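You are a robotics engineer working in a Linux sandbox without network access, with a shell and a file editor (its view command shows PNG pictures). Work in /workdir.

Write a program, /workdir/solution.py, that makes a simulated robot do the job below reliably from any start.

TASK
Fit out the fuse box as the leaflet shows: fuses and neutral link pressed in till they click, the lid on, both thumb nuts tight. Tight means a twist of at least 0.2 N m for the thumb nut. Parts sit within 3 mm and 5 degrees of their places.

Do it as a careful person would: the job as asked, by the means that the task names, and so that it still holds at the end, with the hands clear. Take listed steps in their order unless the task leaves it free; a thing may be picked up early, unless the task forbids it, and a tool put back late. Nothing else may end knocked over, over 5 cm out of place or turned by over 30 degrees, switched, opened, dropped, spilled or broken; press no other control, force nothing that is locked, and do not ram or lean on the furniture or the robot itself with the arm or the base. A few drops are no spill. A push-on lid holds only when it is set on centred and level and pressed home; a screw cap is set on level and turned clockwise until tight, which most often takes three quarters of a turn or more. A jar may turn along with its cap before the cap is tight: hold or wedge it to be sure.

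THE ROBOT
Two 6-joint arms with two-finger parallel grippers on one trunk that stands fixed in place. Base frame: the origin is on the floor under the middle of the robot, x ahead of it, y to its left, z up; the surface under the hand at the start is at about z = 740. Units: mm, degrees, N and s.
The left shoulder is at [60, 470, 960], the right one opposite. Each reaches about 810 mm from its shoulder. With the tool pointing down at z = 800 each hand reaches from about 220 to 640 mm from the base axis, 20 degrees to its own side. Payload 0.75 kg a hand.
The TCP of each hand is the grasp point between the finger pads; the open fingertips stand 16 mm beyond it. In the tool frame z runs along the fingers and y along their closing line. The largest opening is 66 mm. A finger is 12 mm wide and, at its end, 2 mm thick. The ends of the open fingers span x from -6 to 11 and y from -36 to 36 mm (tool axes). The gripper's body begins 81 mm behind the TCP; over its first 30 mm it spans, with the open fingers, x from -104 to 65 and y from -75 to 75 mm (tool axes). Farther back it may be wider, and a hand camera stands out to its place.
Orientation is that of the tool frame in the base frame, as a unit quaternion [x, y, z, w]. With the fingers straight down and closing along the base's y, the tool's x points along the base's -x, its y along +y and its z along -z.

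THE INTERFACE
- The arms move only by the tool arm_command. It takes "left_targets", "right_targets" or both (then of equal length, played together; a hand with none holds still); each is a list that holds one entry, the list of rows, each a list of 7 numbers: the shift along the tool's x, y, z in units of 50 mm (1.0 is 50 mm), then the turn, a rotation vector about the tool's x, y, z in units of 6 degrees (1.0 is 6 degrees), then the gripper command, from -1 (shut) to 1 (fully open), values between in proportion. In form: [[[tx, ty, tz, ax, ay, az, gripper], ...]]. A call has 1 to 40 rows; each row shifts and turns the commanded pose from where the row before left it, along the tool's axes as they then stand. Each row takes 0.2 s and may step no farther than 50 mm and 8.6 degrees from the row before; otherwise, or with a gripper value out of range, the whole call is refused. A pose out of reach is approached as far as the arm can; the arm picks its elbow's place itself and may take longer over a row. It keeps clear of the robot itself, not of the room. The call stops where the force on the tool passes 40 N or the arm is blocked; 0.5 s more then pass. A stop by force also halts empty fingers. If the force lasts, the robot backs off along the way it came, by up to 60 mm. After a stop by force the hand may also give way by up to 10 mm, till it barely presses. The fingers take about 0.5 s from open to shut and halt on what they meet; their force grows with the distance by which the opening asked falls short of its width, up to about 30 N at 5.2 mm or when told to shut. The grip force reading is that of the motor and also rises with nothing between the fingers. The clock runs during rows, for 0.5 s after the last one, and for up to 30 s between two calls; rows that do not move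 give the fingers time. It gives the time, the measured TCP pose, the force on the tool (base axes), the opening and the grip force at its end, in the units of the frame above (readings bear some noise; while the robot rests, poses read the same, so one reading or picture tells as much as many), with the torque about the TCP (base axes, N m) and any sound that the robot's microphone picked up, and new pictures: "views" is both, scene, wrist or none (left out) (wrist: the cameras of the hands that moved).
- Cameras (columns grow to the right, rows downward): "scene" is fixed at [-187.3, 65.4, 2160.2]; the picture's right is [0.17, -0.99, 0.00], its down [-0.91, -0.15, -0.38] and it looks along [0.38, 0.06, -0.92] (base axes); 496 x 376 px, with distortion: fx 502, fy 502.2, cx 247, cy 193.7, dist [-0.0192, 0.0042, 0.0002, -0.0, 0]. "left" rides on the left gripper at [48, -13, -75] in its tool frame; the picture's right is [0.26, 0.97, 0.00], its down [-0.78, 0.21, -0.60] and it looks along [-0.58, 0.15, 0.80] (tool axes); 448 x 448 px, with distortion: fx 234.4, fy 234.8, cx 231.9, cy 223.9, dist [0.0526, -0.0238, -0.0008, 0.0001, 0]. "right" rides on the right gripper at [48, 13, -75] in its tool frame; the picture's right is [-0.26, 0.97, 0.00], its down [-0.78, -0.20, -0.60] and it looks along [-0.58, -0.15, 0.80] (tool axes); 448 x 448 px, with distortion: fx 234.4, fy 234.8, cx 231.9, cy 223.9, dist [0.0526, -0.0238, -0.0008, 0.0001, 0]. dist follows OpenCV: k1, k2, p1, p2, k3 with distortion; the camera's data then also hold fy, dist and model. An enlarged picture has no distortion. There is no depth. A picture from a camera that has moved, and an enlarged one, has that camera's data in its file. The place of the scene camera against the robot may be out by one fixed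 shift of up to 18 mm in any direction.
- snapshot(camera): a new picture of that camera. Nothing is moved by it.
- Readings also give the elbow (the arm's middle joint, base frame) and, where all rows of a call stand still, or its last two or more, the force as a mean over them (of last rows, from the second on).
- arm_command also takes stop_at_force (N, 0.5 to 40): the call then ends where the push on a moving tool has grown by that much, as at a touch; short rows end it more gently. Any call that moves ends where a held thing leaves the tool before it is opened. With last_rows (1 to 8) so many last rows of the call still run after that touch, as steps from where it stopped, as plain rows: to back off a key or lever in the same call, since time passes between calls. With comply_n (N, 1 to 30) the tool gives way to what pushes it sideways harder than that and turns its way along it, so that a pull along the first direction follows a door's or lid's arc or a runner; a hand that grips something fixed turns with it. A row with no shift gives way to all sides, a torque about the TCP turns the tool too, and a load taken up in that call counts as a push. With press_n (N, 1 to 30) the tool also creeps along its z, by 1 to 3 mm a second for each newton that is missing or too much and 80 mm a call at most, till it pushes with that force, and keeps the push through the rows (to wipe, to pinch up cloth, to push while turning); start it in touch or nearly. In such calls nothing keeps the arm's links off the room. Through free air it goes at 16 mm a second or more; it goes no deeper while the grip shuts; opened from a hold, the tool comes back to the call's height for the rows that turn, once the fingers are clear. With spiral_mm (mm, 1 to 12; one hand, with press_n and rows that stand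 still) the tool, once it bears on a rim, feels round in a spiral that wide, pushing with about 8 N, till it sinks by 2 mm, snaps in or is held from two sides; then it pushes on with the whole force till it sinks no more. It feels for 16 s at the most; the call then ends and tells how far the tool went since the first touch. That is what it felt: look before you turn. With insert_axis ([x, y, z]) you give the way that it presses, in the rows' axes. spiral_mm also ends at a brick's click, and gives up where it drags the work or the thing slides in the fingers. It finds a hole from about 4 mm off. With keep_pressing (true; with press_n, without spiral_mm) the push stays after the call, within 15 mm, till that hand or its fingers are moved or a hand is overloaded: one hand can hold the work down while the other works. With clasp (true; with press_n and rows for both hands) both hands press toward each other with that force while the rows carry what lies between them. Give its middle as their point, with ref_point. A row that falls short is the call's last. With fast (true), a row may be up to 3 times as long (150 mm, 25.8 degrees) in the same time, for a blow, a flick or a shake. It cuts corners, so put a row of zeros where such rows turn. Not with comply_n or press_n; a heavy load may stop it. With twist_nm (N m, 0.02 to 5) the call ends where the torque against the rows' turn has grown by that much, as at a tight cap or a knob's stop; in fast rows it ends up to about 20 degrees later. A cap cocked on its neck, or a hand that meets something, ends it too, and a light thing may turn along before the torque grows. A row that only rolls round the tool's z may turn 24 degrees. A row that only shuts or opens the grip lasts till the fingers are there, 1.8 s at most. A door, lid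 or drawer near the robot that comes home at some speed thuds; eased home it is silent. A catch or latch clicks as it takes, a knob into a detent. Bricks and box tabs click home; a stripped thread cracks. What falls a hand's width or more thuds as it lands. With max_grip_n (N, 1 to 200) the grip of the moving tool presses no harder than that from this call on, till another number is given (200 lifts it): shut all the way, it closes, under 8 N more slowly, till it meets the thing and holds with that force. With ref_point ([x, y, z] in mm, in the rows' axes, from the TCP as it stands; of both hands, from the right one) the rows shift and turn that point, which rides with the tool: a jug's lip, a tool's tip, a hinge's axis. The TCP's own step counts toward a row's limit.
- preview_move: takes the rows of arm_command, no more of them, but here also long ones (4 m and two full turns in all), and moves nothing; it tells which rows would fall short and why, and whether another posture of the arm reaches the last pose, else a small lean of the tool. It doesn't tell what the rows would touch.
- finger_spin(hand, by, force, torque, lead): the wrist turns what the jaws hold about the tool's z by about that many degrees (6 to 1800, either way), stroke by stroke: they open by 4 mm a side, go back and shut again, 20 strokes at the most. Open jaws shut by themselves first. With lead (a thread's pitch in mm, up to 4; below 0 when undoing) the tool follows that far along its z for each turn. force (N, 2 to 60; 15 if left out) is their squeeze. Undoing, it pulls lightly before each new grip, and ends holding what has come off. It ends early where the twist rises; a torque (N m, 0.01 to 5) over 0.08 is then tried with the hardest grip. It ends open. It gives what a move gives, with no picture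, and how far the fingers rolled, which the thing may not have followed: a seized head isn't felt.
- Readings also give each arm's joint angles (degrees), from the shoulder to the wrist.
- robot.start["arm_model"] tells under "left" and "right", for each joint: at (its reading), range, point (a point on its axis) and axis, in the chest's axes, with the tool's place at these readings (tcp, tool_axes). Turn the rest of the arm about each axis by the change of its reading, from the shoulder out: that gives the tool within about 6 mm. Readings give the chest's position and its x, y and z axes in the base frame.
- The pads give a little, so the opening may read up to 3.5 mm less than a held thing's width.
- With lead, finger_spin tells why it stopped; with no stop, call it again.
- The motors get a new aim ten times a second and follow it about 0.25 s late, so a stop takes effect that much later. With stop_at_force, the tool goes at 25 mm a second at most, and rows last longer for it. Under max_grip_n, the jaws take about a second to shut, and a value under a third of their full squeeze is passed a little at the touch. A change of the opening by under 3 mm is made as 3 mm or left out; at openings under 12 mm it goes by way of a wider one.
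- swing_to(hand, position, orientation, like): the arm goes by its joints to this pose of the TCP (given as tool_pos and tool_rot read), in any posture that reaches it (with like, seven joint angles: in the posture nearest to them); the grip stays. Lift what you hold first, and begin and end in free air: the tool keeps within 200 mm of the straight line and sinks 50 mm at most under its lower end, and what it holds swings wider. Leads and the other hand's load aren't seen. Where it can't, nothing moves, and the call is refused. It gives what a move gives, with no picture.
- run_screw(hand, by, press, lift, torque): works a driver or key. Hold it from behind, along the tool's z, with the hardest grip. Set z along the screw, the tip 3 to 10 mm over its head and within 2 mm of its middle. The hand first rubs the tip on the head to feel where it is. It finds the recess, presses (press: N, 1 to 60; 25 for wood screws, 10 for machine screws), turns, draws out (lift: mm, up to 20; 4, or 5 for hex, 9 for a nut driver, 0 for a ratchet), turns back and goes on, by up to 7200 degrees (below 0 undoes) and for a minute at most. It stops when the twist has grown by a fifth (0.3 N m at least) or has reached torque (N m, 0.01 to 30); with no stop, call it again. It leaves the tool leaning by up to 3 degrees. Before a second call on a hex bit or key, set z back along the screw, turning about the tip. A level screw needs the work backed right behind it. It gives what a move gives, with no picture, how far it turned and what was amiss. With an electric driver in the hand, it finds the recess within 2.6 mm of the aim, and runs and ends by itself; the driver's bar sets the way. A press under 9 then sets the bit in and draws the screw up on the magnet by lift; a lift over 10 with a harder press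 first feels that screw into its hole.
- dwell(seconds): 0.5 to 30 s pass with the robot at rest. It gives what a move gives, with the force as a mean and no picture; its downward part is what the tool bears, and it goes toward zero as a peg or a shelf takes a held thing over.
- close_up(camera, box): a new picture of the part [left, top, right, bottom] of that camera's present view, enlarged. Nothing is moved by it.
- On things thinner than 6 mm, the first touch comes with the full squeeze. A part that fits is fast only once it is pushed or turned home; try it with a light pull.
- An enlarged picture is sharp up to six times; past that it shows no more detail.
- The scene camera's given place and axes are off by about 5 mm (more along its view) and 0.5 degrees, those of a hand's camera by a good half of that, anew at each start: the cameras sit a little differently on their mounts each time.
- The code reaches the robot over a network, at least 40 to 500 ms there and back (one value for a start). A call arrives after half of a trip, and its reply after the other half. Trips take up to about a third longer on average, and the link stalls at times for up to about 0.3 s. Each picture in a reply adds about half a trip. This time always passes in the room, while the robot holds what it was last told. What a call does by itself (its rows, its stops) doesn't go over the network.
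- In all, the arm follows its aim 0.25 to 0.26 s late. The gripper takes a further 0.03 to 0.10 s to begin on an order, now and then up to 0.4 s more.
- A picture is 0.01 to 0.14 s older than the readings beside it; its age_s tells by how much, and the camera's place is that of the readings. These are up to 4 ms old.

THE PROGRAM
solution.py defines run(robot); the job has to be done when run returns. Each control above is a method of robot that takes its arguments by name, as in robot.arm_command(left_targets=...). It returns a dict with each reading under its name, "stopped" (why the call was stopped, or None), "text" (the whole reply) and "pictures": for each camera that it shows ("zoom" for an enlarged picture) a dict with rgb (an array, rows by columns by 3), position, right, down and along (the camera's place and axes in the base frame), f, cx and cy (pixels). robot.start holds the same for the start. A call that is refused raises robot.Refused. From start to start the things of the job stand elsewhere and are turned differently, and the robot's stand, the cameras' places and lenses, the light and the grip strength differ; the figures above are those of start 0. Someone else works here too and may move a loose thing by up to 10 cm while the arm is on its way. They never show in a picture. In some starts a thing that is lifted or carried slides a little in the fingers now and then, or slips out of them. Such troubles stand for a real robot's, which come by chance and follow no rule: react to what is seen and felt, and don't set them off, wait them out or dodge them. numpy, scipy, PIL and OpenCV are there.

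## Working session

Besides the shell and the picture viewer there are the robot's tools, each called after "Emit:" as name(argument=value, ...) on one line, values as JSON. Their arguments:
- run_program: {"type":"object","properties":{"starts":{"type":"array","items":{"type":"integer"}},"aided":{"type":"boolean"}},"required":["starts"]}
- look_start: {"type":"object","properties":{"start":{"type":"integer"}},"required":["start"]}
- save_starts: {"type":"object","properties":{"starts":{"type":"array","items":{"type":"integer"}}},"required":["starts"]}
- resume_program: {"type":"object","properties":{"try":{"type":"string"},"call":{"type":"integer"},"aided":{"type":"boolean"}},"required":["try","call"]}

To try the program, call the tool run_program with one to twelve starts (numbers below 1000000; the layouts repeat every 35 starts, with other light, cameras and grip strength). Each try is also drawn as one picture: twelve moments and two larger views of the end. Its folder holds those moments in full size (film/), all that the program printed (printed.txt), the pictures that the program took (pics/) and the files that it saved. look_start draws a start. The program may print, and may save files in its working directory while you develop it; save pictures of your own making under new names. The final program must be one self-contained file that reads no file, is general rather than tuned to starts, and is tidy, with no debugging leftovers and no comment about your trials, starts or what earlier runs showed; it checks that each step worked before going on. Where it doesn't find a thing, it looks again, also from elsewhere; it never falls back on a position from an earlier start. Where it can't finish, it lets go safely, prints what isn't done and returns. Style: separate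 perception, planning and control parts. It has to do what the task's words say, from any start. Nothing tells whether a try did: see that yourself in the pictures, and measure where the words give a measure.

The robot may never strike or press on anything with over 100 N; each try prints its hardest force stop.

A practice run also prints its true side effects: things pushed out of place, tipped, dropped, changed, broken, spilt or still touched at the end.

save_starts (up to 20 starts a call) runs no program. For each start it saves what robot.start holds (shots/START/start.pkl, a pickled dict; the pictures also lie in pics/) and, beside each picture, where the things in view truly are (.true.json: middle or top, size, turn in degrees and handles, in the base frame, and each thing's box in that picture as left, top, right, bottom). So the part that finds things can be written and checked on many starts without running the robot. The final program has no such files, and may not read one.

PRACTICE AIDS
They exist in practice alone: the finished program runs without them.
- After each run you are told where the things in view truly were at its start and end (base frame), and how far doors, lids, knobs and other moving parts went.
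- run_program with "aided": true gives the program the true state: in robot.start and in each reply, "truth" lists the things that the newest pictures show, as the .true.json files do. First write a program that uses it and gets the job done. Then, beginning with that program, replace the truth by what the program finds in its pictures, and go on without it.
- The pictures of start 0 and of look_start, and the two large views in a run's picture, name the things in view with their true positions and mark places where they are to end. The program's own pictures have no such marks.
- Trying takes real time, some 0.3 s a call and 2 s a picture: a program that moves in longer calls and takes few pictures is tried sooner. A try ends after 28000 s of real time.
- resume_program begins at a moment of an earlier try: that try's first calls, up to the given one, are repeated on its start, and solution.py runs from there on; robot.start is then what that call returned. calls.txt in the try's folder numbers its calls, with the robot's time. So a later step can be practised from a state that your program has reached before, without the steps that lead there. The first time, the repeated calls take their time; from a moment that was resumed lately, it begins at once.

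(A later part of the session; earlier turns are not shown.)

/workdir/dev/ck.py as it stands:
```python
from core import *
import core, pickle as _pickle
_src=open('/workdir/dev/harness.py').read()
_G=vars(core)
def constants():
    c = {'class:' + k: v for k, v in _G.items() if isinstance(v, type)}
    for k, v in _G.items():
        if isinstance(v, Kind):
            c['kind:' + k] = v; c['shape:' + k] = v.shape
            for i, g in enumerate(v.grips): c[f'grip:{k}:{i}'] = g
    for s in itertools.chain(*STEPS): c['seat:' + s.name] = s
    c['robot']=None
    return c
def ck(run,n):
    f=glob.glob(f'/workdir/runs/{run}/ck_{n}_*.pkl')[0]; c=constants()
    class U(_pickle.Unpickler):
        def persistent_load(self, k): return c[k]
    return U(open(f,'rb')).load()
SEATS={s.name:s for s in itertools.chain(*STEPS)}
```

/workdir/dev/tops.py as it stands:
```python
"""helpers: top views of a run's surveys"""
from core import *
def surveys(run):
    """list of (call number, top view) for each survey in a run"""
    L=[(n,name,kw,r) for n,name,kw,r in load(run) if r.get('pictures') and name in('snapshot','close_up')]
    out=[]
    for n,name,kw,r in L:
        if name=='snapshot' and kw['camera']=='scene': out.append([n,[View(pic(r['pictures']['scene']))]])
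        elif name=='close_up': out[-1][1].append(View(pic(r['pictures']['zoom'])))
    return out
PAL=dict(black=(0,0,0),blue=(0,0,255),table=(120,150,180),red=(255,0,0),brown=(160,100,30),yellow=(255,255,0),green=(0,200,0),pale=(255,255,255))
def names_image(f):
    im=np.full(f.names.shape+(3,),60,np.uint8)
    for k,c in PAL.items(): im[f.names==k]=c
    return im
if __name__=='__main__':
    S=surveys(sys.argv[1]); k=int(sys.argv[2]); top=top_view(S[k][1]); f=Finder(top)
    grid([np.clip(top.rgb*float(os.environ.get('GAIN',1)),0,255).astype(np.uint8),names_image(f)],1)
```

```bash
cd /workdir; cat src/65_hand.py src/30_vision.py
```

```text
# =====================================================================================
# Control, second layer: a hand that goes to true poses and looks at things.
# =====================================================================================

ROLL_LIMIT = 160.0


class Hand:
    def __init__(self, robot, side, world, hands):
        self.robot, self.side = robot, side
        self.drive = Drive(robot, side, hands)
        self.tool = Tool(world.belief, self.drive.kinematics, self.drive.posture)
        self.mount = inv(self.drive.tool) @ View(robot.start["pictures"][side]).pose
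        self.camera = Frame(world.belief, self.mount, spread(2.5, 0.4), self.tool)
        self.load, self.grip, self.parked, self.watching = None, None, False, False
        hands.append(self)

    def read(self, reply):
        self.drive.read(reply)
        self.tool.read(self.drive.posture)

    @property
    def pose(self):
        return self.tool.pose

    def bulk(self):
        """Points of the gripper and its load, in the tool's frame."""
        points = GRIPPER.points(self.drive.gap)
        return points if self.load is None else np.vstack([points, apply(self.load.local, self.load.kind.hull)])

    def solids(self):
        """The gripper, the arm's links and the load as (solids, pose) pairs."""
        arm = self.drive.kinematics
        elbow, wrist = arm.chain(self.drive.posture)[:2]
        links = [Solid([end + corner for end in ends for corner in itertools.product((-half, half), repeat=3)], FINGER, 0)
                 for ends, half in (((arm.shoulder, elbow), 50), ((elbow, wrist), 32))]
        load = [(self.load.shape.solids, self.load.pose)] if self.load else []
        return [(GRIPPER.solids(self.drive.gap), self.pose), (links, np.eye(4)), *load]

    def carry(self, thing, grip=None):
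        self.load, self.grip = thing, grip or self.grip
        self.drive.burden = thing.kind.weight if thing else 0.0

    def reaches(self, poses):
        low, high = (self.drive.kinematics.range + (1.5, -1.5)).T
        postures = self.tool.reading_for(poses)
        return np.all((postures > low) & (postures < high), axis=-1) & (postures[..., 2] > 24)

    def follow(self, path, pushes=None):
        if not np.isfinite(path).all():
            raise Trouble("out of reach")
        self.parked = self.watching = False
        self.drive.follow(path, pushes)

    def trace(self, poses, pushes=None):
        """Goes through poses, a row each. With pushes, which may be zero, it expects to be held back."""
        path = self.tool.reading_for(np.array(poses))
        if np.abs(np.diff(np.vstack([self.drive.posture, path]), axis=0)).max() > 25:
            raise Trouble("the wrist would flip")
        self.follow(path, pushes)

    def line(self, T, step=6.0, push=None, least=1):
        """Goes straight to a pose; a downward push grows on the way."""
        start = self.pose
        change = between(start, T)
        count = int(max(np.linalg.norm(change[:3]) / step, np.linalg.norm(change[3:]) / 4, least - 1)) + 1
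        self.trace([nudge(start, change * (k + 1) / count) for k in range(count)],
                   None if push is None else np.linspace(self.drive.push, -push * EZ, count + 1)[1:])

    def settle(self, T, within, tries=3):
        """Goes to a pose in free air, again and again until it is there."""
        for _ in range(tries):
            miss = between(self.pose, T)
            if np.linalg.norm(miss * (1, 1, 0.4, 0.5, 0.5, 0.5)) < within:
                break
            self.line(T)

    def above(self, T):
        return self.pose[2, 3] - T[2, 3]

    def lower(self, T, stride=18.0):
        """Goes down onto a pose in stages. Tells whether the way was free."""
        stages = max(1, int(round(self.above(T) / stride)))
        for left in np.linspace(self.above(T), 0, stages + 1)[1:]:
            self.line(shift(z=left) @ T, 5.0)
            if self.above(T) - left > 5:
                return False
        return True

    def ease(self):
        """Takes the push off and stays."""
        self.line(self.pose, push=0, least=3)

    def open(self, gap):
        if abs(self.drive.gap - gap) > 1.5 or self.drive.jaws < -0.99:
            self.drive.set_jaws(gap)

    def shut(self, squeeze=FULL_SQUEEZE):
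        self.drive.set_jaws(0, squeeze)
        return self.drive.gap

    def holds(self):
        return self.drive.gap > max(self.grip.width - 6, 0.3)

    def roll(self, degrees, pace=23.0, **options):
        return self.drive.roll(degrees, pace, **options)

    def roll_room(self, T=None):
        """How far the hand can roll clockwise from a pose, or from where it is."""
        posture = self.drive.posture if T is None else self.tool.reading_for(T)
        return ROLL_LIMIT - self.drive.kinematics.sense * posture[5]

    def picture(self):
        view = View(self.robot.snapshot(camera=self.side)["pictures"][self.side])
        view.pose = self.camera.pose
        view.hidden = silhouette(view, [(finger_shape(self.drive.gap), inv(self.camera.local))], 8)
        return view

    def fingers(self):
        return finger_shape(self.drive.gap), self.pose


# =====================================================================================
# Perception, first layer: fitting the edges of a known shape to a picture.
# Poses in this layer are given in the camera's frame (x right, y down, z along).
# =====================================================================================

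TABLE_COLOUR = np.array([100.0, 122.0, 148.0])
DARK_FLOOR = 14.0
VEIL = 2.3  # how much a clear lid weakens the contrasts behind it
SHARED_ERROR = 0.35  # the part of an edge point's variance that all points of its edge have in common


class View:
    """A picture without distortion, with the pose that its camera was reported to have."""

    def __init__(self, picture):
        rgb = np.ascontiguousarray(picture["rgb"])
        self.f = float(picture["f"])
        self.middle = np.array([picture["cx"], picture["cy"]]) - 0.5
        if picture.get("dist") is not None:
            lens = np.array([[self.f, 0, self.middle[0]], [0, picture["fy"], self.middle[1]], [0, 0, 1]])
            ideal = lens.copy()
            ideal[1, 1] = self.f
            maps = cv2.initUndistortRectifyMap(lens, np.array(picture["dist"], float), None, ideal,
                                               rgb.shape[1::-1], cv2.CV_32FC1)
            rgb = cv2.remap(rgb, *maps, cv2.INTER_CUBIC, borderMode=cv2.BORDER_REPLICATE)
        self.rgb = rgb
        self.size = np.array(rgb.shape[1::-1])
        axes = np.c_[picture["right"], picture["down"], picture["along"]]
        self.pose = pose(picture["position"], Rotation.from_matrix(axes).as_matrix())
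        self.hidden = np.zeros(rgb.shape[:2], bool)
        self._blurred = {}

    def project(self, points):
        return points[..., :2] / np.maximum(points[..., 2:], 1.0) * self.f + self.middle

    def rays(self, pixels):
        pixels = np.asarray(pixels, float)
        return np.concatenate([(pixels - self.middle) / self.f, np.ones(pixels.shape[:-1] + (1,))], axis=-1)

    def shows(self, pixels, margin=3):
        return np.all((pixels >= margin) & (pixels < self.size - margin), axis=-1)

    def blurred(self, sigma):
        if sigma not in self._blurred:
            self._blurred[sigma] = cv2.GaussianBlur(self.rgb.astype(np.float32), (0, 0), sigma)
        return self._blurred[sigma]

    def colours(self, pixels, sigma=0.7):
        """Colours at a two-dimensional array of pixels."""
        return cv2.remap(self.blurred(sigma), pixels.astype(np.float32), None, cv2.INTER_LINEAR,
                         borderMode=cv2.BORDER_REPLICATE)


def cast(view, bodies, pixels):
    """What the rays through pixels meet first among (shape, pose) pairs: depth, normal, colour, body, and
    whether it is veiled. They pass through the clear solids of all but the first."""
    rays = view.rays(pixels)
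    depth, veil = np.full((2, len(rays)), np.inf)
    normal = np.zeros((len(rays), 3))
    colour = np.tile(TABLE_COLOUR, (len(rays), 1))
    owner = np.full(len(rays), -1)
    for index, (shape, T) in enumerate(bodies):
        origin, local = inv(T)[:3, 3], rays @ T[:3, :3]
        aim = shape.centre - origin
        near = np.flatnonzero(np.linalg.norm(np.cross(unit(local), aim), axis=1) < shape.radius)
        for solid in shape.solids if len(near) else ():
            corners = apply(T, solid.points)
            if corners[:, 2].max() < 1:
                continue
            chosen = near
            if corners[:, 2].min() > 1:
                outline = view.project(corners)
                chosen = near[np.all((pixels[near] >= outline.min(axis=0))
                                     & (pixels[near] <= outline.max(axis=0)), axis=1)]
                if not len(chosen):
                    continue
            slope = local[chosen] @ solid.planes[:, :3].T
            slope[np.abs(slope) < 1e-12] = 1e-12
            reach = -(solid.planes[:, :3] @ origin + solid.planes[:, 3]) / slope
            entries = np.where(slope < 0, reach, -np.inf)
            enter, leave = entries.max(axis=1), np.where(slope > 0, reach, np.inf).min(axis=1)
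            hit = (enter < leave) & (enter > 0) & (enter < depth[chosen])
            rows = chosen[hit]
            if solid.clear and index > 0:
                veil[rows] = enter[hit]
                continue
            depth[rows], colour[rows], owner[rows] = enter[hit], solid.colour, index
            normal[rows] = solid.planes[entries[hit].argmax(axis=1), :3] @ T[:3, :3].T
    return depth, normal, colour, owner, veil < depth


class Outline:
    """The edge points of a shape that a camera should see, with the contrast expected across each."""

    def __init__(self, view, shape, T, others=(), limit=900, known_ground=True):
        points = apply(T, shape.sample)
        first = np.sum(shape.first @ T[:3, :3].T * points, axis=1) < 0
        second = np.sum(shape.second @ T[:3, :3].T * points, axis=1) < 0
        sharp = np.sum(shape.first * shape.second, axis=1) < 0.85
        keep = ((first != second) | (first & sharp)) & (points[:, 2] > 15) & view.shows(view.project(points))
        index = np.flatnonzero(keep)
        if len(index) > 2 * limit:
            index = index[np.linspace(0, len(index) - 1, 2 * limit).astype(int)]
        self.view, self.point, self.tangent = view, shape.sample[index], shape.tangent[index]
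        points, pixels, across = self.place(T)
        depth, normal, colour, owner, veiled = (
            a.reshape(3, len(index), *a.shape[1:]) for a in
            cast(view, [(shape, T), *others], np.vstack([pixels, pixels - 1.2 * across, pixels + 1.2 * across])))
        self.contrast = np.log(colour[2] + DARK_FLOOR) - np.log(colour[1] + DARK_FLOOR)
        crease = np.linalg.norm(normal[2] - normal[1], axis=1) > 0.5
        change = np.abs(self.contrast).max(axis=1) > 0.02
        in_front = (owner[1:] > 0) & (depth[1:] < points[:, 2] - 0.5)
        seen = (depth[0] > points[:, 2] - 0.4) & (crease | change) & ~in_front.any(axis=0)
        open_ground = (owner[1:] < 0).any(axis=0)
        if not known_ground:
            self.contrast[open_ground] = 0
        self.weight = shape.weight[index] * np.where(change | open_ground, 1.0, 0.35)
        chosen = np.flatnonzero(seen)
        if len(chosen) > limit:
            chosen = chosen[np.linspace(0, len(chosen) - 1, limit).astype(int)]
        self.index = index[chosen]
        self.point, self.tangent = self.point[chosen], self.tangent[chosen]
        self.contrast, self.weight = self.contrast[chosen], self.weight[chosen]
        self.gain = np.where(veiled[0, chosen], VEIL, 1.0)

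    def __len__(self):
        return len(self.point)

    def place(self, T):
        """The points in the camera's frame, their pixels and the picture's direction across the edge."""
        points = apply(T, self.point)
        pixels = self.view.project(points)
        along = unit(self.view.project(points + 0.1 * self.tangent @ T[:3, :3].T) - pixels)
        return points, pixels, along[:, ::-1] * (1, -1)

    def jacobian(self, T):
        """How far each point moves across its edge, in pixels, for a nudge of the shape."""
        points, _, across = self.place(T)
        slope = np.c_[across, -np.sum(across * points[:, :2], axis=1) / points[:, 2]] * self.view.f / points[:, 2:]
        return np.c_[slope, np.cross(points - T[:3, 3], slope) * RAD]

    def likeness(self, steps):
        """From 0 to 1: how well colour steps (points by candidates by 3) agree with the expected ones."""
        def split(v):
            grey = v.mean(axis=-1, keepdims=True)
            return np.concatenate([grey, 1.3 * (v - grey)], axis=-1)

        steps, wanted = split(steps * self.gain[:, None, None]), split(self.contrast)[:, None]
        size, wanted_size = np.linalg.norm(steps, axis=-1), np.linalg.norm(wanted, axis=-1)
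        agreement = np.sum(steps * wanted, axis=-1) / np.maximum(size * wanted_size, 1e-6)
        trust = np.clip((wanted_size - 0.25) / 0.45, 0, 1)
        needed = 0.1 + 0.15 * wanted_size
        return size ** 2 / (size ** 2 + needed ** 2) * (1 - trust + trust * np.clip(agreement + 0.15, 0, 1))

    def measure(self, T, reach):
        """For each point the offset to the best edge within reach pixels, and that edge's quality."""
        _, pixels, across = self.place(T)
        span = int(np.ceil(reach)) + 3
        offsets = np.arange(-span, span + 1)
        line = pixels[:, None] + offsets[None, :, None] * across[:, None]
        along = (across[:, ::-1] * (1, -1))[:, None]
        profile = sum(self.view.colours(line + k * along) for k in (-2, -1, 0, 1, 2)) / 5
        logs = np.log(profile + DARK_FLOOR)
        likeness = self.likeness(logs[:, 4:] - logs[:, :-4])
        slope = np.linalg.norm(profile[:, 2:] - profile[:, :-2], axis=2)
        before, here, after = slope[:, :-2], slope[:, 1:-1], slope[:, 2:]
        peak = (here >= before) & (here > after)
        where = offsets[2:-2] + 0.5 * (before - after) / np.minimum(before - 2 * here + after, -1e-6)
        where = np.where(peak, where, offsets[2:-2])
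        quality = likeness * peak * self.view.shows(line[:, 2:-2], 1)
        best = np.argmax(quality * np.exp(-0.5 * (where / (0.7 * reach)) ** 2), axis=1)
        rows = np.arange(len(best))
        return where[rows, best], quality[rows, best]

    def support(self, T, tolerance=1.5):
        """The share of the outline that the picture confirms."""
        if len(self) < 8:
            return 0.0
        offset, quality = self.measure(T, 2 * tolerance)
        return float(np.average(quality * np.exp(-0.5 * (offset / tolerance) ** 2), weights=self.weight))

    def vote(self, T, moves, sigma):
        """Coarse support for each of many sets of pixel moves (sets by points by 2)."""
        _, pixels, across = self.place(T)
        pixels = (pixels + moves).transpose(1, 0, 2)
        step = (1.3 * sigma * across)[:, None]
        steps = (np.log(self.view.colours(pixels + step, sigma) + DARK_FLOOR)
                 - np.log(self.view.colours(pixels - step, sigma) + DARK_FLOOR))
        return self.weight @ (self.likeness(steps) * self.view.shows(pixels, 0)) / self.weight.sum()


class Fit:
    """A fitted pose with the number of edge points in sight and the share of them that is confirmed.
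    The picture's own say about a nudge from that pose is given as information and pull. Its merit is
    its support, less something for having strayed from the guess."""

    def __init__(self, T, count, support=0.0, information=np.zeros((6, 6)), pull=np.zeros(6), strayed=0.0):
        self.pose, self.count, self.support, self.information, self.pull = T, count, support, information, pull
        self.merit = support - min(0.008 * strayed, 0.12)


def refine(view, shape, T, guess, covariance, others=(), reaches=(7, 5, 4, 3, 2.5, 2), known_ground=True):
    """Pulls the shape's edges onto the picture's, from pose T, held to a guess of the given covariance."""
    prior = np.linalg.inv(covariance)
    for count, reach in enumerate(reaches):
        if count % 2 == 0:
            outline = Outline(view, shape, T, others, known_ground=known_ground)
            if len(outline) < 8:
                return Fit(T, len(outline))
        offset, quality = outline.measure(T, reach)
        J, strayed = outline.jacobian(T), between(guess, T)
        edge = shape.edge[outline.index]
        share = outline.weight / (1 + SHARED_ERROR * np.bincount(edge, quality)[edge])
        base = quality * share * min(2.0, 150 / share.sum())
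        step = np.zeros(6)
        for scale in (reach, 0.5 * reach, 0.3 * reach, 0.3 * reach):
            weight = base / (1 + ((offset - J @ step) / scale) ** 2) ** 2 / max(1.0, 0.4 * reach) ** 2
            information = J.T * weight @ J
            step = np.linalg.solve(information + prior, J.T @ (weight * offset) - prior @ strayed)
        T = nudge(T, step)
    return Fit(T, len(outline), outline.support(T), information, J.T @ (weight * (offset - J @ step)),
               (strayed + step) @ prior @ (strayed + step))


def search(view, shape, guess, covariance, others=(), known_ground=True, keep=3):
    """Finds a shape near a guess: tries many poses that the covariance allows, then refines the best few."""
    rng = np.random.default_rng(0)
    outline = Outline(view, shape, guess, others, 160, known_ground)
    if len(outline) < 8:
        return Fit(guess, len(outline))
    root = np.linalg.cholesky(covariance)
    pixels = outline.place(guess)[1]

    def score(draws, sigma):
        nudges = draws @ root.T
        turns = Rotation.from_rotvec(nudges[:, 3:], degrees=True).as_matrix()
        points = (outline.point @ guess[:3, :3].T) @ turns.transpose(0, 2, 1) + (guess[:3, 3] + nudges[:, :3])[:, None]
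        return outline.vote(guess, view.project(points) - pixels, sigma) - 0.002 * np.sum(draws ** 2, axis=1)

    moves = outline.jacobian(guess) @ root
    gains, modes = np.linalg.eigh(moves.T @ moves / len(moves))
    gains = np.sqrt(np.maximum(gains, 1e-9))
    starts = [guess]
    if gains.max() > 1.5:
        sigma = float(np.clip(np.round(gains.max() / 5), 2, 5))
        draws = np.vstack([np.zeros(6), rng.normal(size=(2500, 6)) * np.where(gains > sigma, 1.3, 0.3) @ modes.T])
        for grain in (sigma, max(2.0, sigma - 2)):
            leaders = draws[np.argsort(-score(draws, grain))[:40]]
            jitter = rng.normal(size=(40, 25, 6)) * np.minimum(0.6, 0.8 * grain / gains) @ modes.T
            draws = np.vstack([leaders, (leaders[:, None] + jitter).reshape(-1, 6)])
        draws, starts = draws[np.argsort(-score(draws, 2.0))], []
        while len(draws) and len(starts) < keep:
            starts.append(nudge(guess, root @ draws[0]))
            draws = draws[np.linalg.norm((draws - draws[0]) @ modes * gains, axis=1) > 4]
    fits = [refine(view, shape, T, guess, covariance, others, known_ground=known_ground) for T in starts]
    most = max(1, *(fit.count for fit in fits))
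    return max(fits, key=lambda fit: fit.merit - fit.support * max(0.0, 0.8 - fit.count / most))
```

```bash
cd /workdir; cat src/35_plan_view.py; sed -n 1,181p src/25_kinds.py | grep -n -i -E "rack|RACK" ; grep -n -A16 "def rack" src/20_shapes.py
```

```text
# =====================================================================================
# Perception, second layer: finding things on the table by their colours and outlines.
# =====================================================================================

AREA_LOW, AREA_HIGH = np.array([170.0, -520.0]), np.array([820.0, 800.0])
FAIR_MATCH, GOOD_MATCH = 0.3, 0.5


def top_view(views):
    """Joins pictures from one viewpoint, the best last, into one that looks straight down. Its pixels
    are millimetres on the table: columns run along -y and rows along -x."""
    eye = views[0].pose[:3, 3]
    rows, columns = (AREA_HIGH - AREA_LOW).astype(int)
    top = View(dict(rgb=np.zeros((rows, columns, 3), np.uint8), f=eye[2] - TABLE_Z, position=eye, right=-EY, down=-EX,
                    along=-EZ, cx=AREA_HIGH[1] - eye[1] + 0.5, cy=AREA_HIGH[0] - eye[0] + 0.5))
    rays = top.rays(np.dstack(np.meshgrid(np.arange(columns), np.arange(rows)))) @ top.pose[:3, :3].T
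    picture = np.zeros((rows, columns, 3), np.float32)
    top.covered = np.zeros((rows, columns), bool)
    for view in views:
        local = rays @ view.pose[:3, :3]
        pixels = view.project(1000 * local)
        inside = view.shows(pixels, 1) & (local[..., 2] > 0)
        inside &= cv2.remap(view.hidden.astype(np.uint8), pixels.astype(np.float32), None, cv2.INTER_NEAREST) == 0
        warped = cv2.remap(view.rgb, pixels.astype(np.float32), None, cv2.INTER_CUBIC).astype(np.float32)
        shared = inside & top.covered
        if shared.sum() > 1000:
            warped *= picture[shared].mean(axis=0) / warped[shared].mean(axis=0)
        picture[inside] = warped[inside]
        top.covered |= inside
    top.rgb = np.clip(picture, 0, 255).astype(np.uint8)
    return top


def colour_names(rgb):
    """The name of the colour of each pixel of a picture in which the table has its usual colour."""
    rgb = np.asarray(rgb, np.float32)
    hue, saturation, value = np.moveaxis(cv2.cvtColor(rgb.reshape(-1, 1, 3), cv2.COLOR_RGB2HSV).reshape(rgb.shape), -1, 0)
    cold = (hue > 175) & (hue < 260)
    strong = saturation > 0.27
    return np.select([value < np.interp(saturation, (0.15, 0.3, 0.5, 0.55), (82, 58, 50, 0)), cold & (saturation > 0.58), cold & (saturation > 0.19),
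                      strong & ((hue < 11) | (hue > 330)), strong & (hue < 39), strong & (hue < 75), strong & (hue <= 175)],
                     ["black", "blue", "table", "red", "brown", "yellow", "green"], "pale")


def silhouette(view, bodies, margin=0):
    """Mask of the pixels that (shape, pose) pairs cover."""
    mask = np.zeros(view.size[::-1], np.uint8)
    for shape, T in bodies:
        for solid in shape.solids:
            corners = apply(T, solid.points)
            if corners[:, 2].max() > 1:
                pixels = np.clip(view.project(corners), -2e4, 2e4).round().astype(np.int32)
                cv2.fillConvexPoly(mask, cv2.convexHull(pixels), 1)
    return cv2.dilate(mask, disc(margin)) > 0


def disc(radius):
    return cv2.getStructuringElement(cv2.MORPH_ELLIPSE, (2 * int(radius) + 1,) * 2)


class Finder:
    """Looks for things in a top view. Poses are given in the base frame, as that view has it. A match counts
    for less at each of the refuted places, where a thing was expected in vain."""

    def __init__(self, top, refuted=()):
        self.top, self.into, self.refuted = top, inv(top.pose), np.reshape(refuted, (-1, 3))
        even = top.f * np.tan(np.arange(-80, 80, 0.4) * RAD)
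        pixels = np.dstack(np.meshgrid(even, even)) + top.middle
        columns, rows = pixels[top.shows(pixels, 0)].astype(int).T
        seen = top.rgb[rows, columns][top.covered[rows, columns]].astype(float)
        blueness = seen[:, 2] / (seen[:, 0] + DARK_FLOOR)
        table = np.median(seen[(blueness >= np.median(blueness)) & (seen.sum(axis=1) > 120)], axis=0)
        self.names = np.where(top.covered, colour_names(top.blurred(1.0) * (TABLE_COLOUR / table)), "")
        bare = cv2.morphologyEx((self.names == "table").astype(np.uint8), cv2.MORPH_OPEN, disc(8))
        self.table = np.zeros_like(bare)
        if bare.any():
            cv2.fillConvexPoly(self.table, cv2.convexHull(cv2.findNonZero(bare)), 1)
        self.inland = cv2.erode(self.table, disc(8), borderValue=0) > 0

    def patches(self, kind, known, count):
        """Middles of the strongest patches of a kind's colour that the known bodies don't account for."""
        mask = (self.names == kind.colour) & (self.table > 0) & ~silhouette(self.top, known, 2)
        small = cv2.resize(mask.astype(np.float32), None, fx=0.25, fy=0.25, interpolation=cv2.INTER_AREA)
        sigma = kind.mark_radius / 4
        near, around = (cv2.GaussianBlur(small, (0, 0), k * sigma, borderType=cv2.BORDER_CONSTANT) for k in (1, 2.5))
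        strength = near - around
        peaks = np.argwhere((strength == cv2.dilate(strength, disc(sigma + 1))) & (strength > 0.1 * strength.max())
                            & (strength > 0.003))
        return 4.0 * peaks[np.argsort(-strength[tuple(peaks.T)])[:count], ::-1] + 1.5

    def fill(self, kind, T, known):
        """How far the thing's upper faces have the colours that they should. The colour of a loose thing
        mustn't spill over its outline."""
        near, around = (silhouette(self.top, [(kind.guise, T)], margin)[::2, ::2] for margin in (3, 12))
        rows, columns = np.nonzero(around & self.top.covered[::2, ::2])
        normals, colours, owner = cast(self.top, [(kind.guise, T), *known], 2.0 * np.c_[columns, rows])[1:4]
        own, seen = (owner == 0) & np.any(colours != SMOKE, axis=1), self.names[2 * rows, 2 * columns]
        if own.sum() < 20:
            return 0.0
        due, weights = colour_names(colours[own]), np.clip(-normals[own, 2], 0.1, 1)
        agree, marked = weights * (seen[own] == due), due == kind.colour
        spilt = np.sum((seen == kind.colour) & (owner < 0) & ~near[rows, columns]) * bool(kind.grips)
        share = agree.sum() / weights.sum() + agree[marked].sum() / max(1, weights[marked].sum())
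        return share / 2 * own.sum() / (own.sum() + spilt)

    def credit(self, shape, T, known):
        """How believable it is for a thing to be at a pose: not at all off the table or within a known body."""
        middle = apply(T, shape.centre)
        place = apply(self.top.pose, middle)
        pixel = self.top.project(apply(self.into, np.r_[place[:2], TABLE_Z]))
        if not (self.top.shows(pixel, 0) and self.inland[int(pixel[1]), int(pixel[0])]):
            return 0.0
        if any(solid.distance(apply(inv(B), middle[None]))[0] < 4 for other, B in known for solid in other.solids):
            return 0.0
        return 0.6 ** np.sum(np.linalg.norm(self.refuted - place, axis=1) < 25)

    def candidates(self, kind, pixel, known, fallen):
        """Fits of the outline of a thing whose mark is near a pixel, in the likeliest ways for it to lie."""
        ray = self.top.pose[:3, :3] @ self.top.rays(pixel)
        eye = self.top.pose[:3, 3]
        grain = 2.0 if kind.slack < 20 else 4.0
        steps = np.arange(-kind.slack, kind.slack + 1, grain)
        moves = np.array(list(itertools.product(steps, steps)))
        trials = []
        for index, (rest, headings) in enumerate(kind.lies(fallen)):
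            for yaw in headings:
                T = shift(z=TABLE_Z) @ turn(z=yaw) @ rest
                mark = apply(T, kind.mark)
                T = self.into @ pose(eye + ray * (mark[2] - eye[2]) / ray[2] - mark) @ T
                outline = Outline(self.top, kind.guise, T, limit=140)
                if len(outline) >= 8:
                    votes = outline.vote(T, moves[:, None], grain)
                    trials.append((votes.max(), index, shift(*moves[votes.argmax()]) @ T))
        fits, tried = [], []
        for _, index, T in sorted(trials, key=lambda trial: -trial[0]):
            if len(tried) < 4 or tried.count(index) < 1 + fallen:
                tried.append(index)
                fits.append(search(self.top, kind.guise, T, spread(grain, grain, 1, 0.3, 0.3, 4), known, keep=1))
        return fits

    def identify(self, kind, pixel, known, fallen):
        """The score, from 0 to 1, and the pose of the best match for a thing whose mark is near a pixel."""
        scored = [(fit.support * self.credit(kind.shape, fit.pose, known) * self.fill(kind, fit.pose, known), fit.pose)
                  for fit in self.candidates(kind, pixel, known, fallen)]
        return max(scored, key=lambda pair: pair[0], default=(0.0, None))

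    def around(self, kind, T, bodies, fallen):
        """Poses in which a thing may lie about where it would with a given one, going by outlines alone."""
        pixel, known = self.top.project(apply(self.into @ T, kind.mark)), [(shape, self.into @ B) for shape, B in bodies]
        return [self.top.pose @ fit.pose for fit in self.candidates(kind, pixel, known, fallen)]

    def find(self, kinds, bodies, fallen=False, least=FAIR_MATCH):
        """Looks for one thing for each entry of kinds, all of one colour, among known (shape, pose) bodies.
        Gives a pose or None for each."""
        known = [(shape, self.into @ T) for shape, T in bodies]
        matches, taken = [], np.zeros(self.names.shape, bool)
        for pixel in self.patches(kinds[0], known, len(kinds) + 4):
            if taken[int(pixel[1]), int(pixel[0])]:
                continue
            match = {kind: self.identify(kind, pixel, known, fallen) for kind in dict.fromkeys(kinds)}
            best = max(match, key=lambda kind: match[kind][0])
            if match[best][0] > FAIR_MATCH:
                matches.append(match)
                taken |= silhouette(self.top, [(best.shape, match[best][1])], 3)
            if sum(max(score for score, _ in m.values()) > GOOD_MATCH for m in matches) >= len(kinds):
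                break
        poses = [None] * len(kinds)
        scores = np.reshape([[match[kind][0] for kind in kinds] for match in matches], (-1, len(kinds)))
        for row, column in zip(*linear_sum_assignment(scores, maximize=True)):
            if scores[row, column] > least:
                poses[column] = self.top.pose @ matches[row][kinds[column]][1]
        return poses
94:RACK = Kind("rack", rack_shape(), ("brown", (0, 0, 35), 35, 25), [(UPRIGHT, FACING)], guise=rack_shape(RACK_SLOTS))
113:def rack_shape(filled=()):
114-    rails = [block(33.7, span(s, 2, 8.9) + np.array(y), (6, 21.8), (100, 65, 28)) for y in RACK_SLOTS for s in SIGNS]
115-    plates = [block(44, (y - 1.5, y + 1.5), (6, 72), ORANGE) for y in filled]
116-    return Shape([block(33.7, 61.8, (0, 6), WOOD), *rails, *plates], 2.0)
117-
118-
119-def finger_shape(gap):
120-    """Both fingers in the tool's frame. Only their fronts are true enough to be fitted."""
121-    sections = ((16, -0.45, 9.5, -0.4, 0.5), (-25, -14.8, 17.7, 3.4, 18.5), (-38, -20, 21, 4.5, 24),
122-                (-52, -25, 30, 6, 26), (-66, -25, 28, 7, 25))
123-    solids = [Solid([(x, s * (gap / 2 + y), z) for z, x0, x1, y0, y1 in part for x in (x0, x1) for y in (y0, y1)],
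124-                    FINGER, weight)
125-              for s in SIGNS for part, weight in ((sections[:2], 1), (sections[1:3], 0), (sections[2:], 0))]
126-    shape = Shape(solids, 1.0)
127-    shape.weight = np.where(shape.sample[:, 2] > -23, shape.weight, 1e-6)
128-    return shape
129-
```

```bash
cd /workdir; cat dev/harness.py dev/t37.py dev/sw.py; head -50 runs/029_start120/dev.txt
```

```text
# ---------------------------------------------------------------- development harness
import time as _time, glob as _glob, traceback as _tb, json as _json, os as _os
np.set_printoptions(precision=1, suppress=True, linewidth=170)
_G = globals()
def _constants():
    c = {'class:' + k: v for k, v in _G.items() if isinstance(v, type) and v.__module__ == Job.__module__}
    for k, v in _G.items():
        if isinstance(v, Kind):
            c['kind:' + k] = v; c['shape:' + k] = v.shape
            for i, g in enumerate(v.grips): c[f'grip:{k}:{i}'] = g
    for s in itertools.chain(*STEPS): c['seat:' + s.name] = s
    return c
def _save(job, path):
    ids = {id(v): k for k, v in _constants().items()}; ids[id(job.robot)] = 'robot'
    class P(_pickle.Pickler):
        def persistent_id(self, o): return ids.get(id(o))
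    for h in job.hands.values(): h.drive.reply = {k: v for k, v in h.drive.reply.items() if k != 'pictures'}
    with open(path, 'wb') as f: P(f).dump(job)
def _load(path, robot):
    c = _constants(); c['robot'] = robot
    class U(_pickle.Unpickler):
        def persistent_load(self, k): return c[k]
    with open(path, 'rb') as f: return U(f).load()
_S = dict(robot=None, log=None, t0=0, job=None)
def _say(*a):
    print(f"{_S['robot'].n:4d} {_time.time() - _S['t0']:5.0f}s", *a, file=_S['log'], flush=True)
def _wrap(cls, name, before=None, after=None):
    if not hasattr(cls, name): return
    fn = getattr(cls, name)
    def w(*a, **k):
        if before: before(*a, **k)
        r = fn(*a, **k)
        if after: after(r, *a, **k)
        return r
    setattr(cls, name, w)
def _name(world, frame):
    return f'{frame.kind.name}#{world.things.index(frame)}' if isinstance(frame, Thing) else 'fingers'
def _after_match(fit, world, view, camera, frame, shape, others, leeway=None, *a, **k):
    if fit.count < 8: return
    guess = frame.seen_from(camera)[0]; d = between(guess, fit.pose); R = camera.pose[:3, :3]
    _S['robot'].note('match', name=_name(world, frame), guess=guess, fit=fit.pose, support=fit.support, count=fit.count, camera=camera.pose,
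                     things=[(t.kind.name, t.pose) for t in world.things if t.known], tools={s: (h.pose, h.drive.gap) for s, h in _S['job'].hands.items()})
    _say(f"      see{'+' if leeway is not None else ' '} {_name(world, frame):18s} sup {fit.support:.2f} n {fit.count:3d} d", np.r_[R @ d[:3], R @ d[3:]])
def _ck(job, *a, **k):
    r = _S['robot']
    r.dwell(seconds=0.5)
    _save(job, f"ck_{r.n}_{r.clock:.1f}.pkl")
def _lean(T): return int(round(np.sign(T[2, 0]) * angle(T[:3, 2], -EZ)))
def _after_follow(r, hand, path, push=None):
    push = None if push is None else push[-1]
    d = hand.drive; e = between(d.kinematics.forward(path[-1]), d.tool); rep = d.reply
    snd = [l for l in rep['text'].split('\n') if any(w in l.lower() for w in ('sound', 'click', 'thud', 'crack', 'hear'))]
    _say(f"    {hand.side[0]} rows {len(path):2d} at", hand.pose[:3, 3], 'miss', e, 'F', np.array(rep[hand.side + '_force']), f'gap {d.gap:.1f}', '' if push is None else f'push {push}', snd or '')
_wrap(World, 'match', after=_after_match)
_wrap(Hand, 'follow', after=_after_follow)
_wrap(Hand, 'roll', after=lambda r, h, deg, *a, **k: _say(f'    roll {deg:.0f}', r, 'at', h.pose[:3, 3], f'q6 {h.drive.posture[5]:.1f} T {h.drive.twist:.2f} gap {h.drive.gap}', h.drive.reply[h.side + '_force'], h.drive.reply['stopped'], h.drive.reply.get('heard'), [(t['centre'], t['yaw']) for t in h.drive.reply.get('truth', []) if 'nut' in t['name'] and t['centre'][2] > 800]))
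_wrap(Hand, 'shut', after=lambda r, h, *a: _say('   shut', r, h.drive.reply[h.side + '_gripper_force']))
for _n in ('choose', 'survey', 'fit', 'hand_over', 'screw_on'): _wrap(Job, _n, before=_ck if _n in ('choose',) else None)
for _n in ('survey', 'calibrate', 'put_down', 'hand_over', 'withdraw', 'park', 'recover', 'catch_thread', 'screw_down', 'enter', 'press', 'hover', 'inspect', 'release', 'tighten', 'let_go', 'ready_nuts', 'sweep', 'review', 'peer', 'unload'):
    _wrap(Job, _n, before=(lambda n: lambda job, *a, **k: _say('  ' + n, *[x.side for x in a if isinstance(x, Hand)]))(_n))
_wrap(Job, 'take', before=lambda job, hand, thing, grip: _say('TAKE', hand.side, _name(job.world, thing), apply(thing.pose, thing.shape.centre), 'width', grip.width, 'lean', _lean(thing.pose @ grip.pose), 'q', hand.tool.reading_for(thing.pose @ grip.pose)))
_wrap(Job, 'fit', before=lambda job, hand, seat, target: _say('FIT', hand.side, seat.name, 'lean', _lean(target @ hand.grip.pose), 'q', hand.tool.reading_for(target @ hand.grip.pose), 'offsets', hand.tool.offsets))
def _maybe_drop(job, hand, T):
    D = _S.get('drops')
    if hand.load and D and D[0][0] in hand.load.kind.name:
        _, axis, deg = D.pop(0); ter = job.terrain(hand); thing = hand.load
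        if axis == 'seat':
            P = shift(*deg) @ T
            P = job.clear_above(hand, P, ter, range(0, 70, 5))
        else:
            ax = thing.pose[:3, 'xyz'.index(axis)]
            for d, up, s in itertools.product((deg, 0.75 * deg, 0.5 * deg, 0), (50, 80, 110), SIGNS):
                P = nudge(hand.pose, np.r_[0, 0, up, s * d * ax])
                if hand.reaches(P) and strain(hand.tool.reading_for(P)) < 30 and ter.level(P, hand.bulk())[0] >= 4: break
            _say('TEST DROP', thing.kind.name, axis, s * d, up)
        job.travel(hand, P, ter)
        hand.drive.set_jaws(66); hand.drive.set_jaws(0)
        raise Trouble('test drop')
_wrap(Job, 'go_above', before=_maybe_drop)
_wrap(World, 'spot', after=lambda r, w, t, *a: _say('  SPOT', _name(w, t), apply(t.pose, t.shape.centre), 'up', t.pose[2, :3], 'yaw %.0f' % heading(t.pose)) if t.fallen or _S['robot'].n > 16 else None)
_holds = Seat.holds
def _h(T, share=1.0):
    r = _holds(T, share); _say('   HOLDS', share, r, between(np.eye(4), T)); return r
Seat.holds = staticmethod(_h)
_wrap(Seat, 'receives', after=lambda r, s, T, aim: _say('   RECEIVES', r, between(np.eye(4), T)))
_wrap(Job, 'tighten', after=lambda r, job, nut: _say('   NUT', between(nut.seat.pose, nut.local)))
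_wrap(Job, 'press', after=lambda r, job, hand, seat, goal, miss, clicks: _say('   PRESSED', seat.name, between(np.eye(4), miss()), 'clicks', hand.drive.clicks - clicks))
_wrap(Trouble, '__init__', before=lambda e, *a: _say('TROUBLE', *a))
def run(robot):
    robot = _Rec(robot); _S.update(robot=robot, log=open('dev.txt', 'w'), t0=_time.time())
    try:
        if robot.start['clock'] > 1:
            f = sorted(_glob.glob(f"/workdir/runs/*/ck_*_{robot.start['clock']:.1f}.pkl"))
            cfg = _json.load(open('/workdir/dev/cfg.json')) if _os.path.exists('/workdir/dev/cfg.json') else {}
            f = f[-1] if f else cfg['ck']
            job = _load(f, robot); robot.n = int(f.split('ck_')[1].split('_')[0]); _say('resumed', f)
        else:
            job = Job(robot)
        _S['job'] = job
        cfg = _json.load(open('/workdir/dev/cfg.json')) if _os.path.exists('/workdir/dev/cfg.json') else {}
        _st = _os.getcwd().split('start')[-1]
        only = cfg.get('only', {}).get(_st)
        _S['drops'] = cfg.get('drop', {}).get(_st)
        if only: job.done = [s for s in itertools.chain(*STEPS) if not any(o in s.name for o in only)]
        if cfg.get('script'): exec(open(cfg['script']).read(), dict(_G, job=job, robot=robot))
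        else: job.work()
    except Exception:
        _say(_tb.format_exc()); print(_tb.format_exc()[-600:])
    print('calls', robot.n, 'real %.0f s' % (_time.time() - _S['t0']), 'cpu %.0f s' % _time.process_time())
from core import *
from tops import names_image
kinds={k.name:k for k in globals().values() if isinstance(k,Kind)}
def scene_at(L,n,name):
    pics={m:r for m,nm,kw,r in L if nm=='snapshot'}
    kw=[kw for m,nm,kw,r in L if m==n and nm=='note:match' and kw['name'].startswith(name)][0]
    side=list(pics[n]['pictures'])[0]; T,g=kw['tools'][side]
    v=View(pic(pics[n]['pictures'][side])); v.pose=kw['camera']; into=inv(v.pose)
    v.hidden=silhouette(v,[(finger_shape(g),into@T)],8)
    W=kw['camera']@kw['guess']
    oth=[(kinds[nm].shape,P) for nm,P in kw['things'] if np.linalg.norm((P-W)[:3,3])>3]
    return v,kinds[kw['name'].split('#')[0]],W,oth,(finger_shape(g),T),kw
if __name__=='__main__':
    L=load(sys.argv[1]); ims=[]
    for n in map(int,sys.argv[3:]):
        v,k,W,oth,fing,kw=scene_at(L,n,sys.argv[2])
        top=top_view([v]); f=Finder(top); known=[(s,f.into@T) for s,T in oth]
        for px in f.patches(k,known,5):
            s,T=f.identify(k,px,known,False)
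            print(n,px,round(s,2),None if T is None else (apply(top.pose@T,k.shape.centre).round(),(top.pose@T)[2,:3].round(1)))
        r,c=np.nonzero(top.covered); m=top.project(apply(f.into@W,k.shape.centre)).astype(int)
        sl=np.s_[max(m[1]-150,0):m[1]+150,max(m[0]-150,0):m[0]+150]
        ims+=[top.rgb[sl][...,::-1],names_image(f)[sl]]
    grid(ims,4)
"""replay of hand pictures with a checkpoint's calibration"""
from ck import *
from tops import names_image, surveys
import copy
def first_ck(run):
    return min(int(f.split('ck_')[1].split('_')[0]) for f in glob.glob(f'/workdir/runs/{run}/ck_*.pkl'))
def hand_view(job,r,side):
    h=job.hands[side]; h.drive.read(r); h.tool.posture=h.drive.posture; h.tool.remainder=np.zeros(6)
    v=View(pic(r['pictures'][side])); v.pose=h.camera.pose
    v.hidden=silhouette(v,[(finger_shape(h.drive.gap),inv(h.camera.local))],8)
    return h,v
def snaps(run,lo=0,hi=9999):
    out=[]; last={}
    for n,name,kw,r in load(run):
        if 'left_tool_pos' in r: last=r
        if name=='snapshot' and kw['camera']!='scene' and lo<=n<=hi: out.append((n,kw['camera'],{**last,**r}))
    return out
   0     0s   survey
   0     0s   park left
   2     7s     l rows 26 at [ 219.5  759.2 1100.3] miss [-0.5 -0.8  0.3  0.1  0.2  0.2] F [0.4 3.2 0.7] gap 66.0  
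   2     7s   park right
   4    14s     r rows 21 at [ 218.5 -758.6 1099.4] miss [-1.5  1.4 -0.6  0.4  0.2 -0.1] F [-0.8  2.2 -1.7] gap 66.0  
  12   116s   sweep
  12   116s   calibrate right
  12   116s   park left
  15   144s     r rows 45 at [453.2 -54.1 927.1] miss [ 1.6  2.4  0.1 -0.  -0.1  0. ] F [4.7 6.7 0.8] gap 51.0  
  16   145s       see  fingers            sup 0.57 n 282 d [-4.2 -1.3 -0.8  0.  -0.   0.2]
  16   146s       see  rack#1             sup 0.51 n 839 d [15.1 19.3  9.1  0.9 -2.2  3.9]
  16   149s       see  fuse box#2         sup 0.39 n 487 d [  5.  -30.1   1.   -1.1  -1.6   2.7]
  16   150s       see  yellow cover#4     sup 0.77 n 423 d [12.5  5.  -2.5  0.3 -0.5  2.1]
  16   151s       see  neutral link#6     sup 0.80 n 264 d [-7.6 31.5 -6.5  0.5  0.1  1. ]
  16   152s       see  thumb nut#7        sup 0.80 n 125 d [ 8.9 19.8  3.4 -0.4 -0.1  1.3]
  16   154s       see  fuse#9             sup 0.58 n 577 d [-7.8 25.4  0.3  0.   0.7 -1.6]
  16   155s       see  fuse#11            sup 0.27 n 490 d [-10.2  -1.8  -1.2   0.    0.2  -1.9]
  16   156s       see  wide grommet#12    sup 0.39 n 350 d [ 4.1  9.4 -0.  -0.2  0.2 -2.7]
  16   156s       see  narrow grommet#13  sup 0.71 n 301 d [-5.7 18.6  0.6 -0.2  0.1  1.4]
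  16   157s       see  narrow grommet#14  sup 0.29 n 326 d [-3.8 11.4  3.  -0.3 -0.7  4.2]
  16   157s       see  partition#15       sup 0.48 n 292 d [  1.4   7.    0.6 -10.9   0.1   3. ]
  16   158s       see  partition#16       sup 0.48 n 330 d [  2.5   7.    0.2 -11.8   0.2   2.6]
  16   158s       see  partition#17       sup 0.23 n 325 d [  9.4   7.9   0.1 -11.1   0.3   8.6]
  19   173s     r rows 43 at [516.2 -95.2 928.2] miss [ 0.4  0.6  1.2  0.  -0.1 -0. ] F [ 0.2 -0.6 -0.5] gap 36.0  
  20   174s       see  fingers            sup 0.72 n 282 d [ 0.1 -0.   0.5  0.1  0.1  0.1]
  20   174s       see  rack#1             sup 0.48 n 511 d [-1.2 19.2  3.4  1.6  1.   1.7]
  20   175s       see  fuse box#2         sup 0.25 n 900 d [-8.  -5.7 -8.4 -1.4  0.3  0.5]
  20   175s       see  yellow cover#4     sup 0.56 n 291 d [-3.   3.5  2.   0.2  0.7  0.1]
  20   176s       see  neutral link#6     sup 0.69 n 185 d [ 1.3 -3.9 -1.3 -0.6 -0.6  0.1]
  20   176s       see  thumb nut#7        sup 0.79 n 125 d [-6.5 -1.8 -2.1 -1.6 -0.9 -0.7]
  20   177s       see  fuse#9             sup 0.62 n 454 d [-3.6 -0.3 -3.8 -0.9  0.8  0.4]
  20   177s       see  fuse#10            sup 0.64 n 565 d [ 2.6  0.3 -2.   0.3 -0.2  0.9]
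  20   178s       see  fuse#11            sup 0.32 n 642 d [ 0.5 11.5  4.4  0.3 -0.4 -3.7]
  20   179s       see  wide grommet#12    sup 0.84 n 319 d [-2.1 15.1  1.7  0.2 -0.   1.1]
  20   179s       see  narrow grommet#13  sup 0.75 n 327 d [-1.  -1.7 -4.2 -0.  -0.9 -0.1]
  20   179s       see  partition#15       sup 0.56 n 273 d [-0.   4.7 -1.2 -7.7  0.4  0.4]
  20   180s       see  partition#16       sup 0.53 n 274 d [ 0.9  3.6 -0.9 -5.9  0.3  1.5]
  20   180s       see  partition#17       sup 0.56 n 158 d [ 0.4  2.7 -0.1 -9.   0.   0.5]
  20   180s   calibrate left
  20   180s   park right
  21   189s     r rows 27 at [ 218.3 -759.4 1101. ] miss [-0.9 -0.1  1.5 -0.2 -0.  -0.1] F [ 1.1 -2.7  1.9] gap 36.0  
  23   195s     l rows 23 at [430.5 166.9 973.5] miss [-0.   0.1 -1.  -0.   0.1 -0.1] F [ 1.6  0.4 -0.4] gap 51.0  
  24   196s       see  fingers            sup 0.74 n 282 d [-0.5 -6.5 -1.8 -0.  -0.1 -0.4]
  24   197s       see  fuse box#2         sup 0.63 n 900 d [ 9.5 35.1 -1.7  2.4 -1.  -3.5]
  24   198s       see  rack#1             sup 0.08 n 375 d [ 1.   7.1 -5.5  0.8  0.5  0.7]
  24   199s       see  yellow cover#4     sup 0.01 n  82 d [ 0.2 -1.   1.1 -0.2  0.   0. ]
  24   199s       see  fuse#9             sup 0.03 n 337 d [-0.5 -1.4  2.5 -0.1  0.2  0.1]
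  24   200s       see  fuse#11            sup 0.68 n 622 d [  4.6 -12.9   6.8  -1.4  -0.9   0.6]
  24   201s       see  wide grommet#12    sup 0.06 n 244 d [ 1.8  0.4 -1.   0.2  0.   0.2]
  24   201s       see  partition#15       sup 0.13 n 328 d [ 2.5 -0.6  1.3  0.7  0.2  0. ]
```

```bash
cd /workdir/dev; cat show.py; cat tops.py; cat ck.py; sed -n 50,75p ../runs/029_start120/dev.txt
```

```text
"""show.py RUN CALL[,CALL..] [scale] [x0 y0 x1 y1] : hand-camera pictures with the fitted models; prints truth"""
from core import *
run=sys.argv[1]; calls=[int(c) for c in sys.argv[2].split(',')]; sc=float(sys.argv[3]) if len(sys.argv)>3 else 1.5
crop=[int(v) for v in sys.argv[4:8]] if len(sys.argv)>7 else None
L=load(run); kinds={k.name:k for k in globals().values() if isinstance(k,Kind)}
ims=[]
for c in calls:
    rep=[r for n,name,kw,r in L if n==c and r.get('pictures')][0]
    v=View(pic(list(rep['pictures'].values())[0]))
    notes=[kw for n,name,kw,r in L if n==c and name=='note:match']
    items={}
    for kw in notes:
        nm=kw['name'].split('#')[0]
        if nm!='fingers': items[kw['name']]=(kinds[nm].shape,kw['fit'])
    oth=[]
    if notes:
        kw=notes[-1]; oth=[(finger_shape(g),inv(kw['camera'])@T) for T,g in kw['tools'].values()]
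    for raw in ((True,False) if os.environ.get('RAW') else (False,)):
        im=overlay(v,[] if raw else list(items.values()),sc,float(os.environ.get('GAIN',1.2)),str(c),oth)
        if crop: im=im[int(crop[1]*sc):int(crop[3]*sc),int(crop[0]*sc):int(crop[2]*sc)]
        ims.append(im)
grid(ims,int(os.environ.get('COLS',2)))
"""helpers: top views of a run's surveys"""
from core import *
def surveys(run):
    """list of (call number, top view) for each survey in a run"""
    L=[(n,name,kw,r) for n,name,kw,r in load(run) if r.get('pictures') and name in('snapshot','close_up')]
    out=[]
    for n,name,kw,r in L:
        if name=='snapshot' and kw['camera']=='scene': out.append([n,[View(pic(r['pictures']['scene']))]])
        elif name=='close_up': out[-1][1].append(View(pic(r['pictures']['zoom'])))
    return out
PAL=dict(black=(0,0,0),blue=(0,0,255),table=(120,150,180),red=(255,0,0),brown=(160,100,30),yellow=(255,255,0),green=(0,200,0),pale=(255,255,255))
def names_image(f):
    im=np.full(f.names.shape+(3,),60,np.uint8)
    for k,c in PAL.items(): im[f.names==k]=c
    return im
if __name__=='__main__':
    S=surveys(sys.argv[1]); k=int(sys.argv[2]); top=top_view(S[k][1]); f=Finder(top)
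    grid([np.clip(top.rgb*float(os.environ.get('GAIN',1)),0,255).astype(np.uint8),names_image(f)],1)
from core import *
import core, pickle as _pickle
_src=open('/workdir/dev/harness.py').read()
_G=vars(core)
def constants():
    c = {'class:' + k: v for k, v in _G.items() if isinstance(v, type)}
    for k, v in _G.items():
        if isinstance(v, Kind):
            c['kind:' + k] = v; c['shape:' + k] = v.shape
            for i, g in enumerate(v.grips): c[f'grip:{k}:{i}'] = g
    for s in itertools.chain(*STEPS): c['seat:' + s.name] = s
    c['robot']=None
    return c
def ck(run,n):
    f=glob.glob(f'/workdir/runs/{run}/ck_{n}_*.pkl')[0]; c=constants()
    class U(_pickle.Unpickler):
        def persistent_load(self, k): return c[k]
    return U(open(f,'rb')).load()
SEATS={s.name:s for s in itertools.chain(*STEPS)}
  24   201s       see  partition#15       sup 0.13 n 328 d [ 2.5 -0.6  1.3  0.7  0.2  0. ]
  26   211s     l rows 34 at [406.9 168.4 974.3] miss [ 0.5 -1.2 -0.1 -0.1 -0.1  0.3] F [ 3.3 -3.5  0.6] gap 36.0  
  27   212s       see  fingers            sup 0.50 n 282 d [ 0.   0.2  0.4 -0.1  0.1 -0. ]
  27   213s       see  fuse box#2         sup 0.65 n 900 d [-7.1  1.4 -5.7 -1.3  1.4 -0.3]
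  27   214s       see  rack#1             sup 0.09 n 201 d [-2.  -0.7 -0.4  0.   0.1 -0.2]
  27   214s       see  green cover#3      sup 0.73 n 362 d [-8.2 -6.4  0.6 -0.1  0.2 -0. ]
  27   215s       see  neutral link#6     sup 0.02 n  52 d [-0.1  0.  -0.  -0.   0.  -0. ]
  27   215s       see  fuse#9             sup 0.17 n 580 d [ 6.  -7.   3.9 -0.4  0.1  1. ]
  27   216s       see  fuse#11            sup 0.71 n 619 d [ 1.9 -1.2  2.2 -0.2 -0.4 -0. ]
  27   216s       see  wide grommet#12    sup 0.14 n 365 d [ 3.9 -2.2  1.8  0.5 -0.1 -0.3]
  27   216s       see  narrow grommet#13  sup 0.45 n 278 d [-6.3  4.  -2.8 -0.6 -0.9 -0.5]
  27   216s       see  narrow grommet#14  sup 0.88 n 234 d [ 5.9 -6.4  0.8  0.  -0.1  2.1]
  27   217s       see  partition#15       sup 0.21 n 196 d [-0.1 -0.4  0.3  0.2 -0.  -0. ]
  27   217s       see  partition#16       sup 0.25 n 165 d [ 3.2  4.2 -2.7 -1.3  0.3  1. ]
  27   217s       see  partition#17       sup 0.46 n 137 d [ 4.4  2.2 -1.4 -0.1  0.1  0.8]
  29   226s     l rows 20 at [412.6 170.7 975.1] miss [0.3 0.4 0.6 0.1 0.2 0.1] F [-1.  -0.2 -1.9] gap 21.0  
  30   228s       see  fingers            sup 0.64 n 285 d [-0.2  0.2  0.2  0.3 -0.  -0.1]
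  30   229s       see  fuse box#2         sup 0.68 n 900 d [-1.   2.7 -1.5 -0.4  0.1 -0.3]
  30   230s       see  yellow cover#4     sup 0.68 n 214 d [-2.5 -8.3  8.8 -1.1  0.5 -0.1]
  30   231s       see  neutral link#6     sup 0.10 n 247 d [-3.   1.  -1.5 -0.2  0.6 -0.1]
  30   232s       see  fuse#9             sup 0.33 n 407 d [ 9.4 -7.9  3.9 -0.6 -0.6  1.4]
  30   232s       see  fuse#11            sup 0.67 n 260 d [ 1.1  0.3  0.2 -0.2 -0.4 -0.1]
  30   233s       see  wide grommet#12    sup 0.14 n 382 d [ 2.3 -1.5  1.4  0.3  0.1  0. ]
  30   233s       see  narrow grommet#13  sup 0.30 n 285 d [-5.7  4.5 -5.6  0.5 -0.8 -1.1]
  30   233s       see  narrow grommet#14  sup 0.86 n 214 d [ 1.5 -0.5 -0.3 -0.1  0.1 -0.3]
  30   234s   sweep
```

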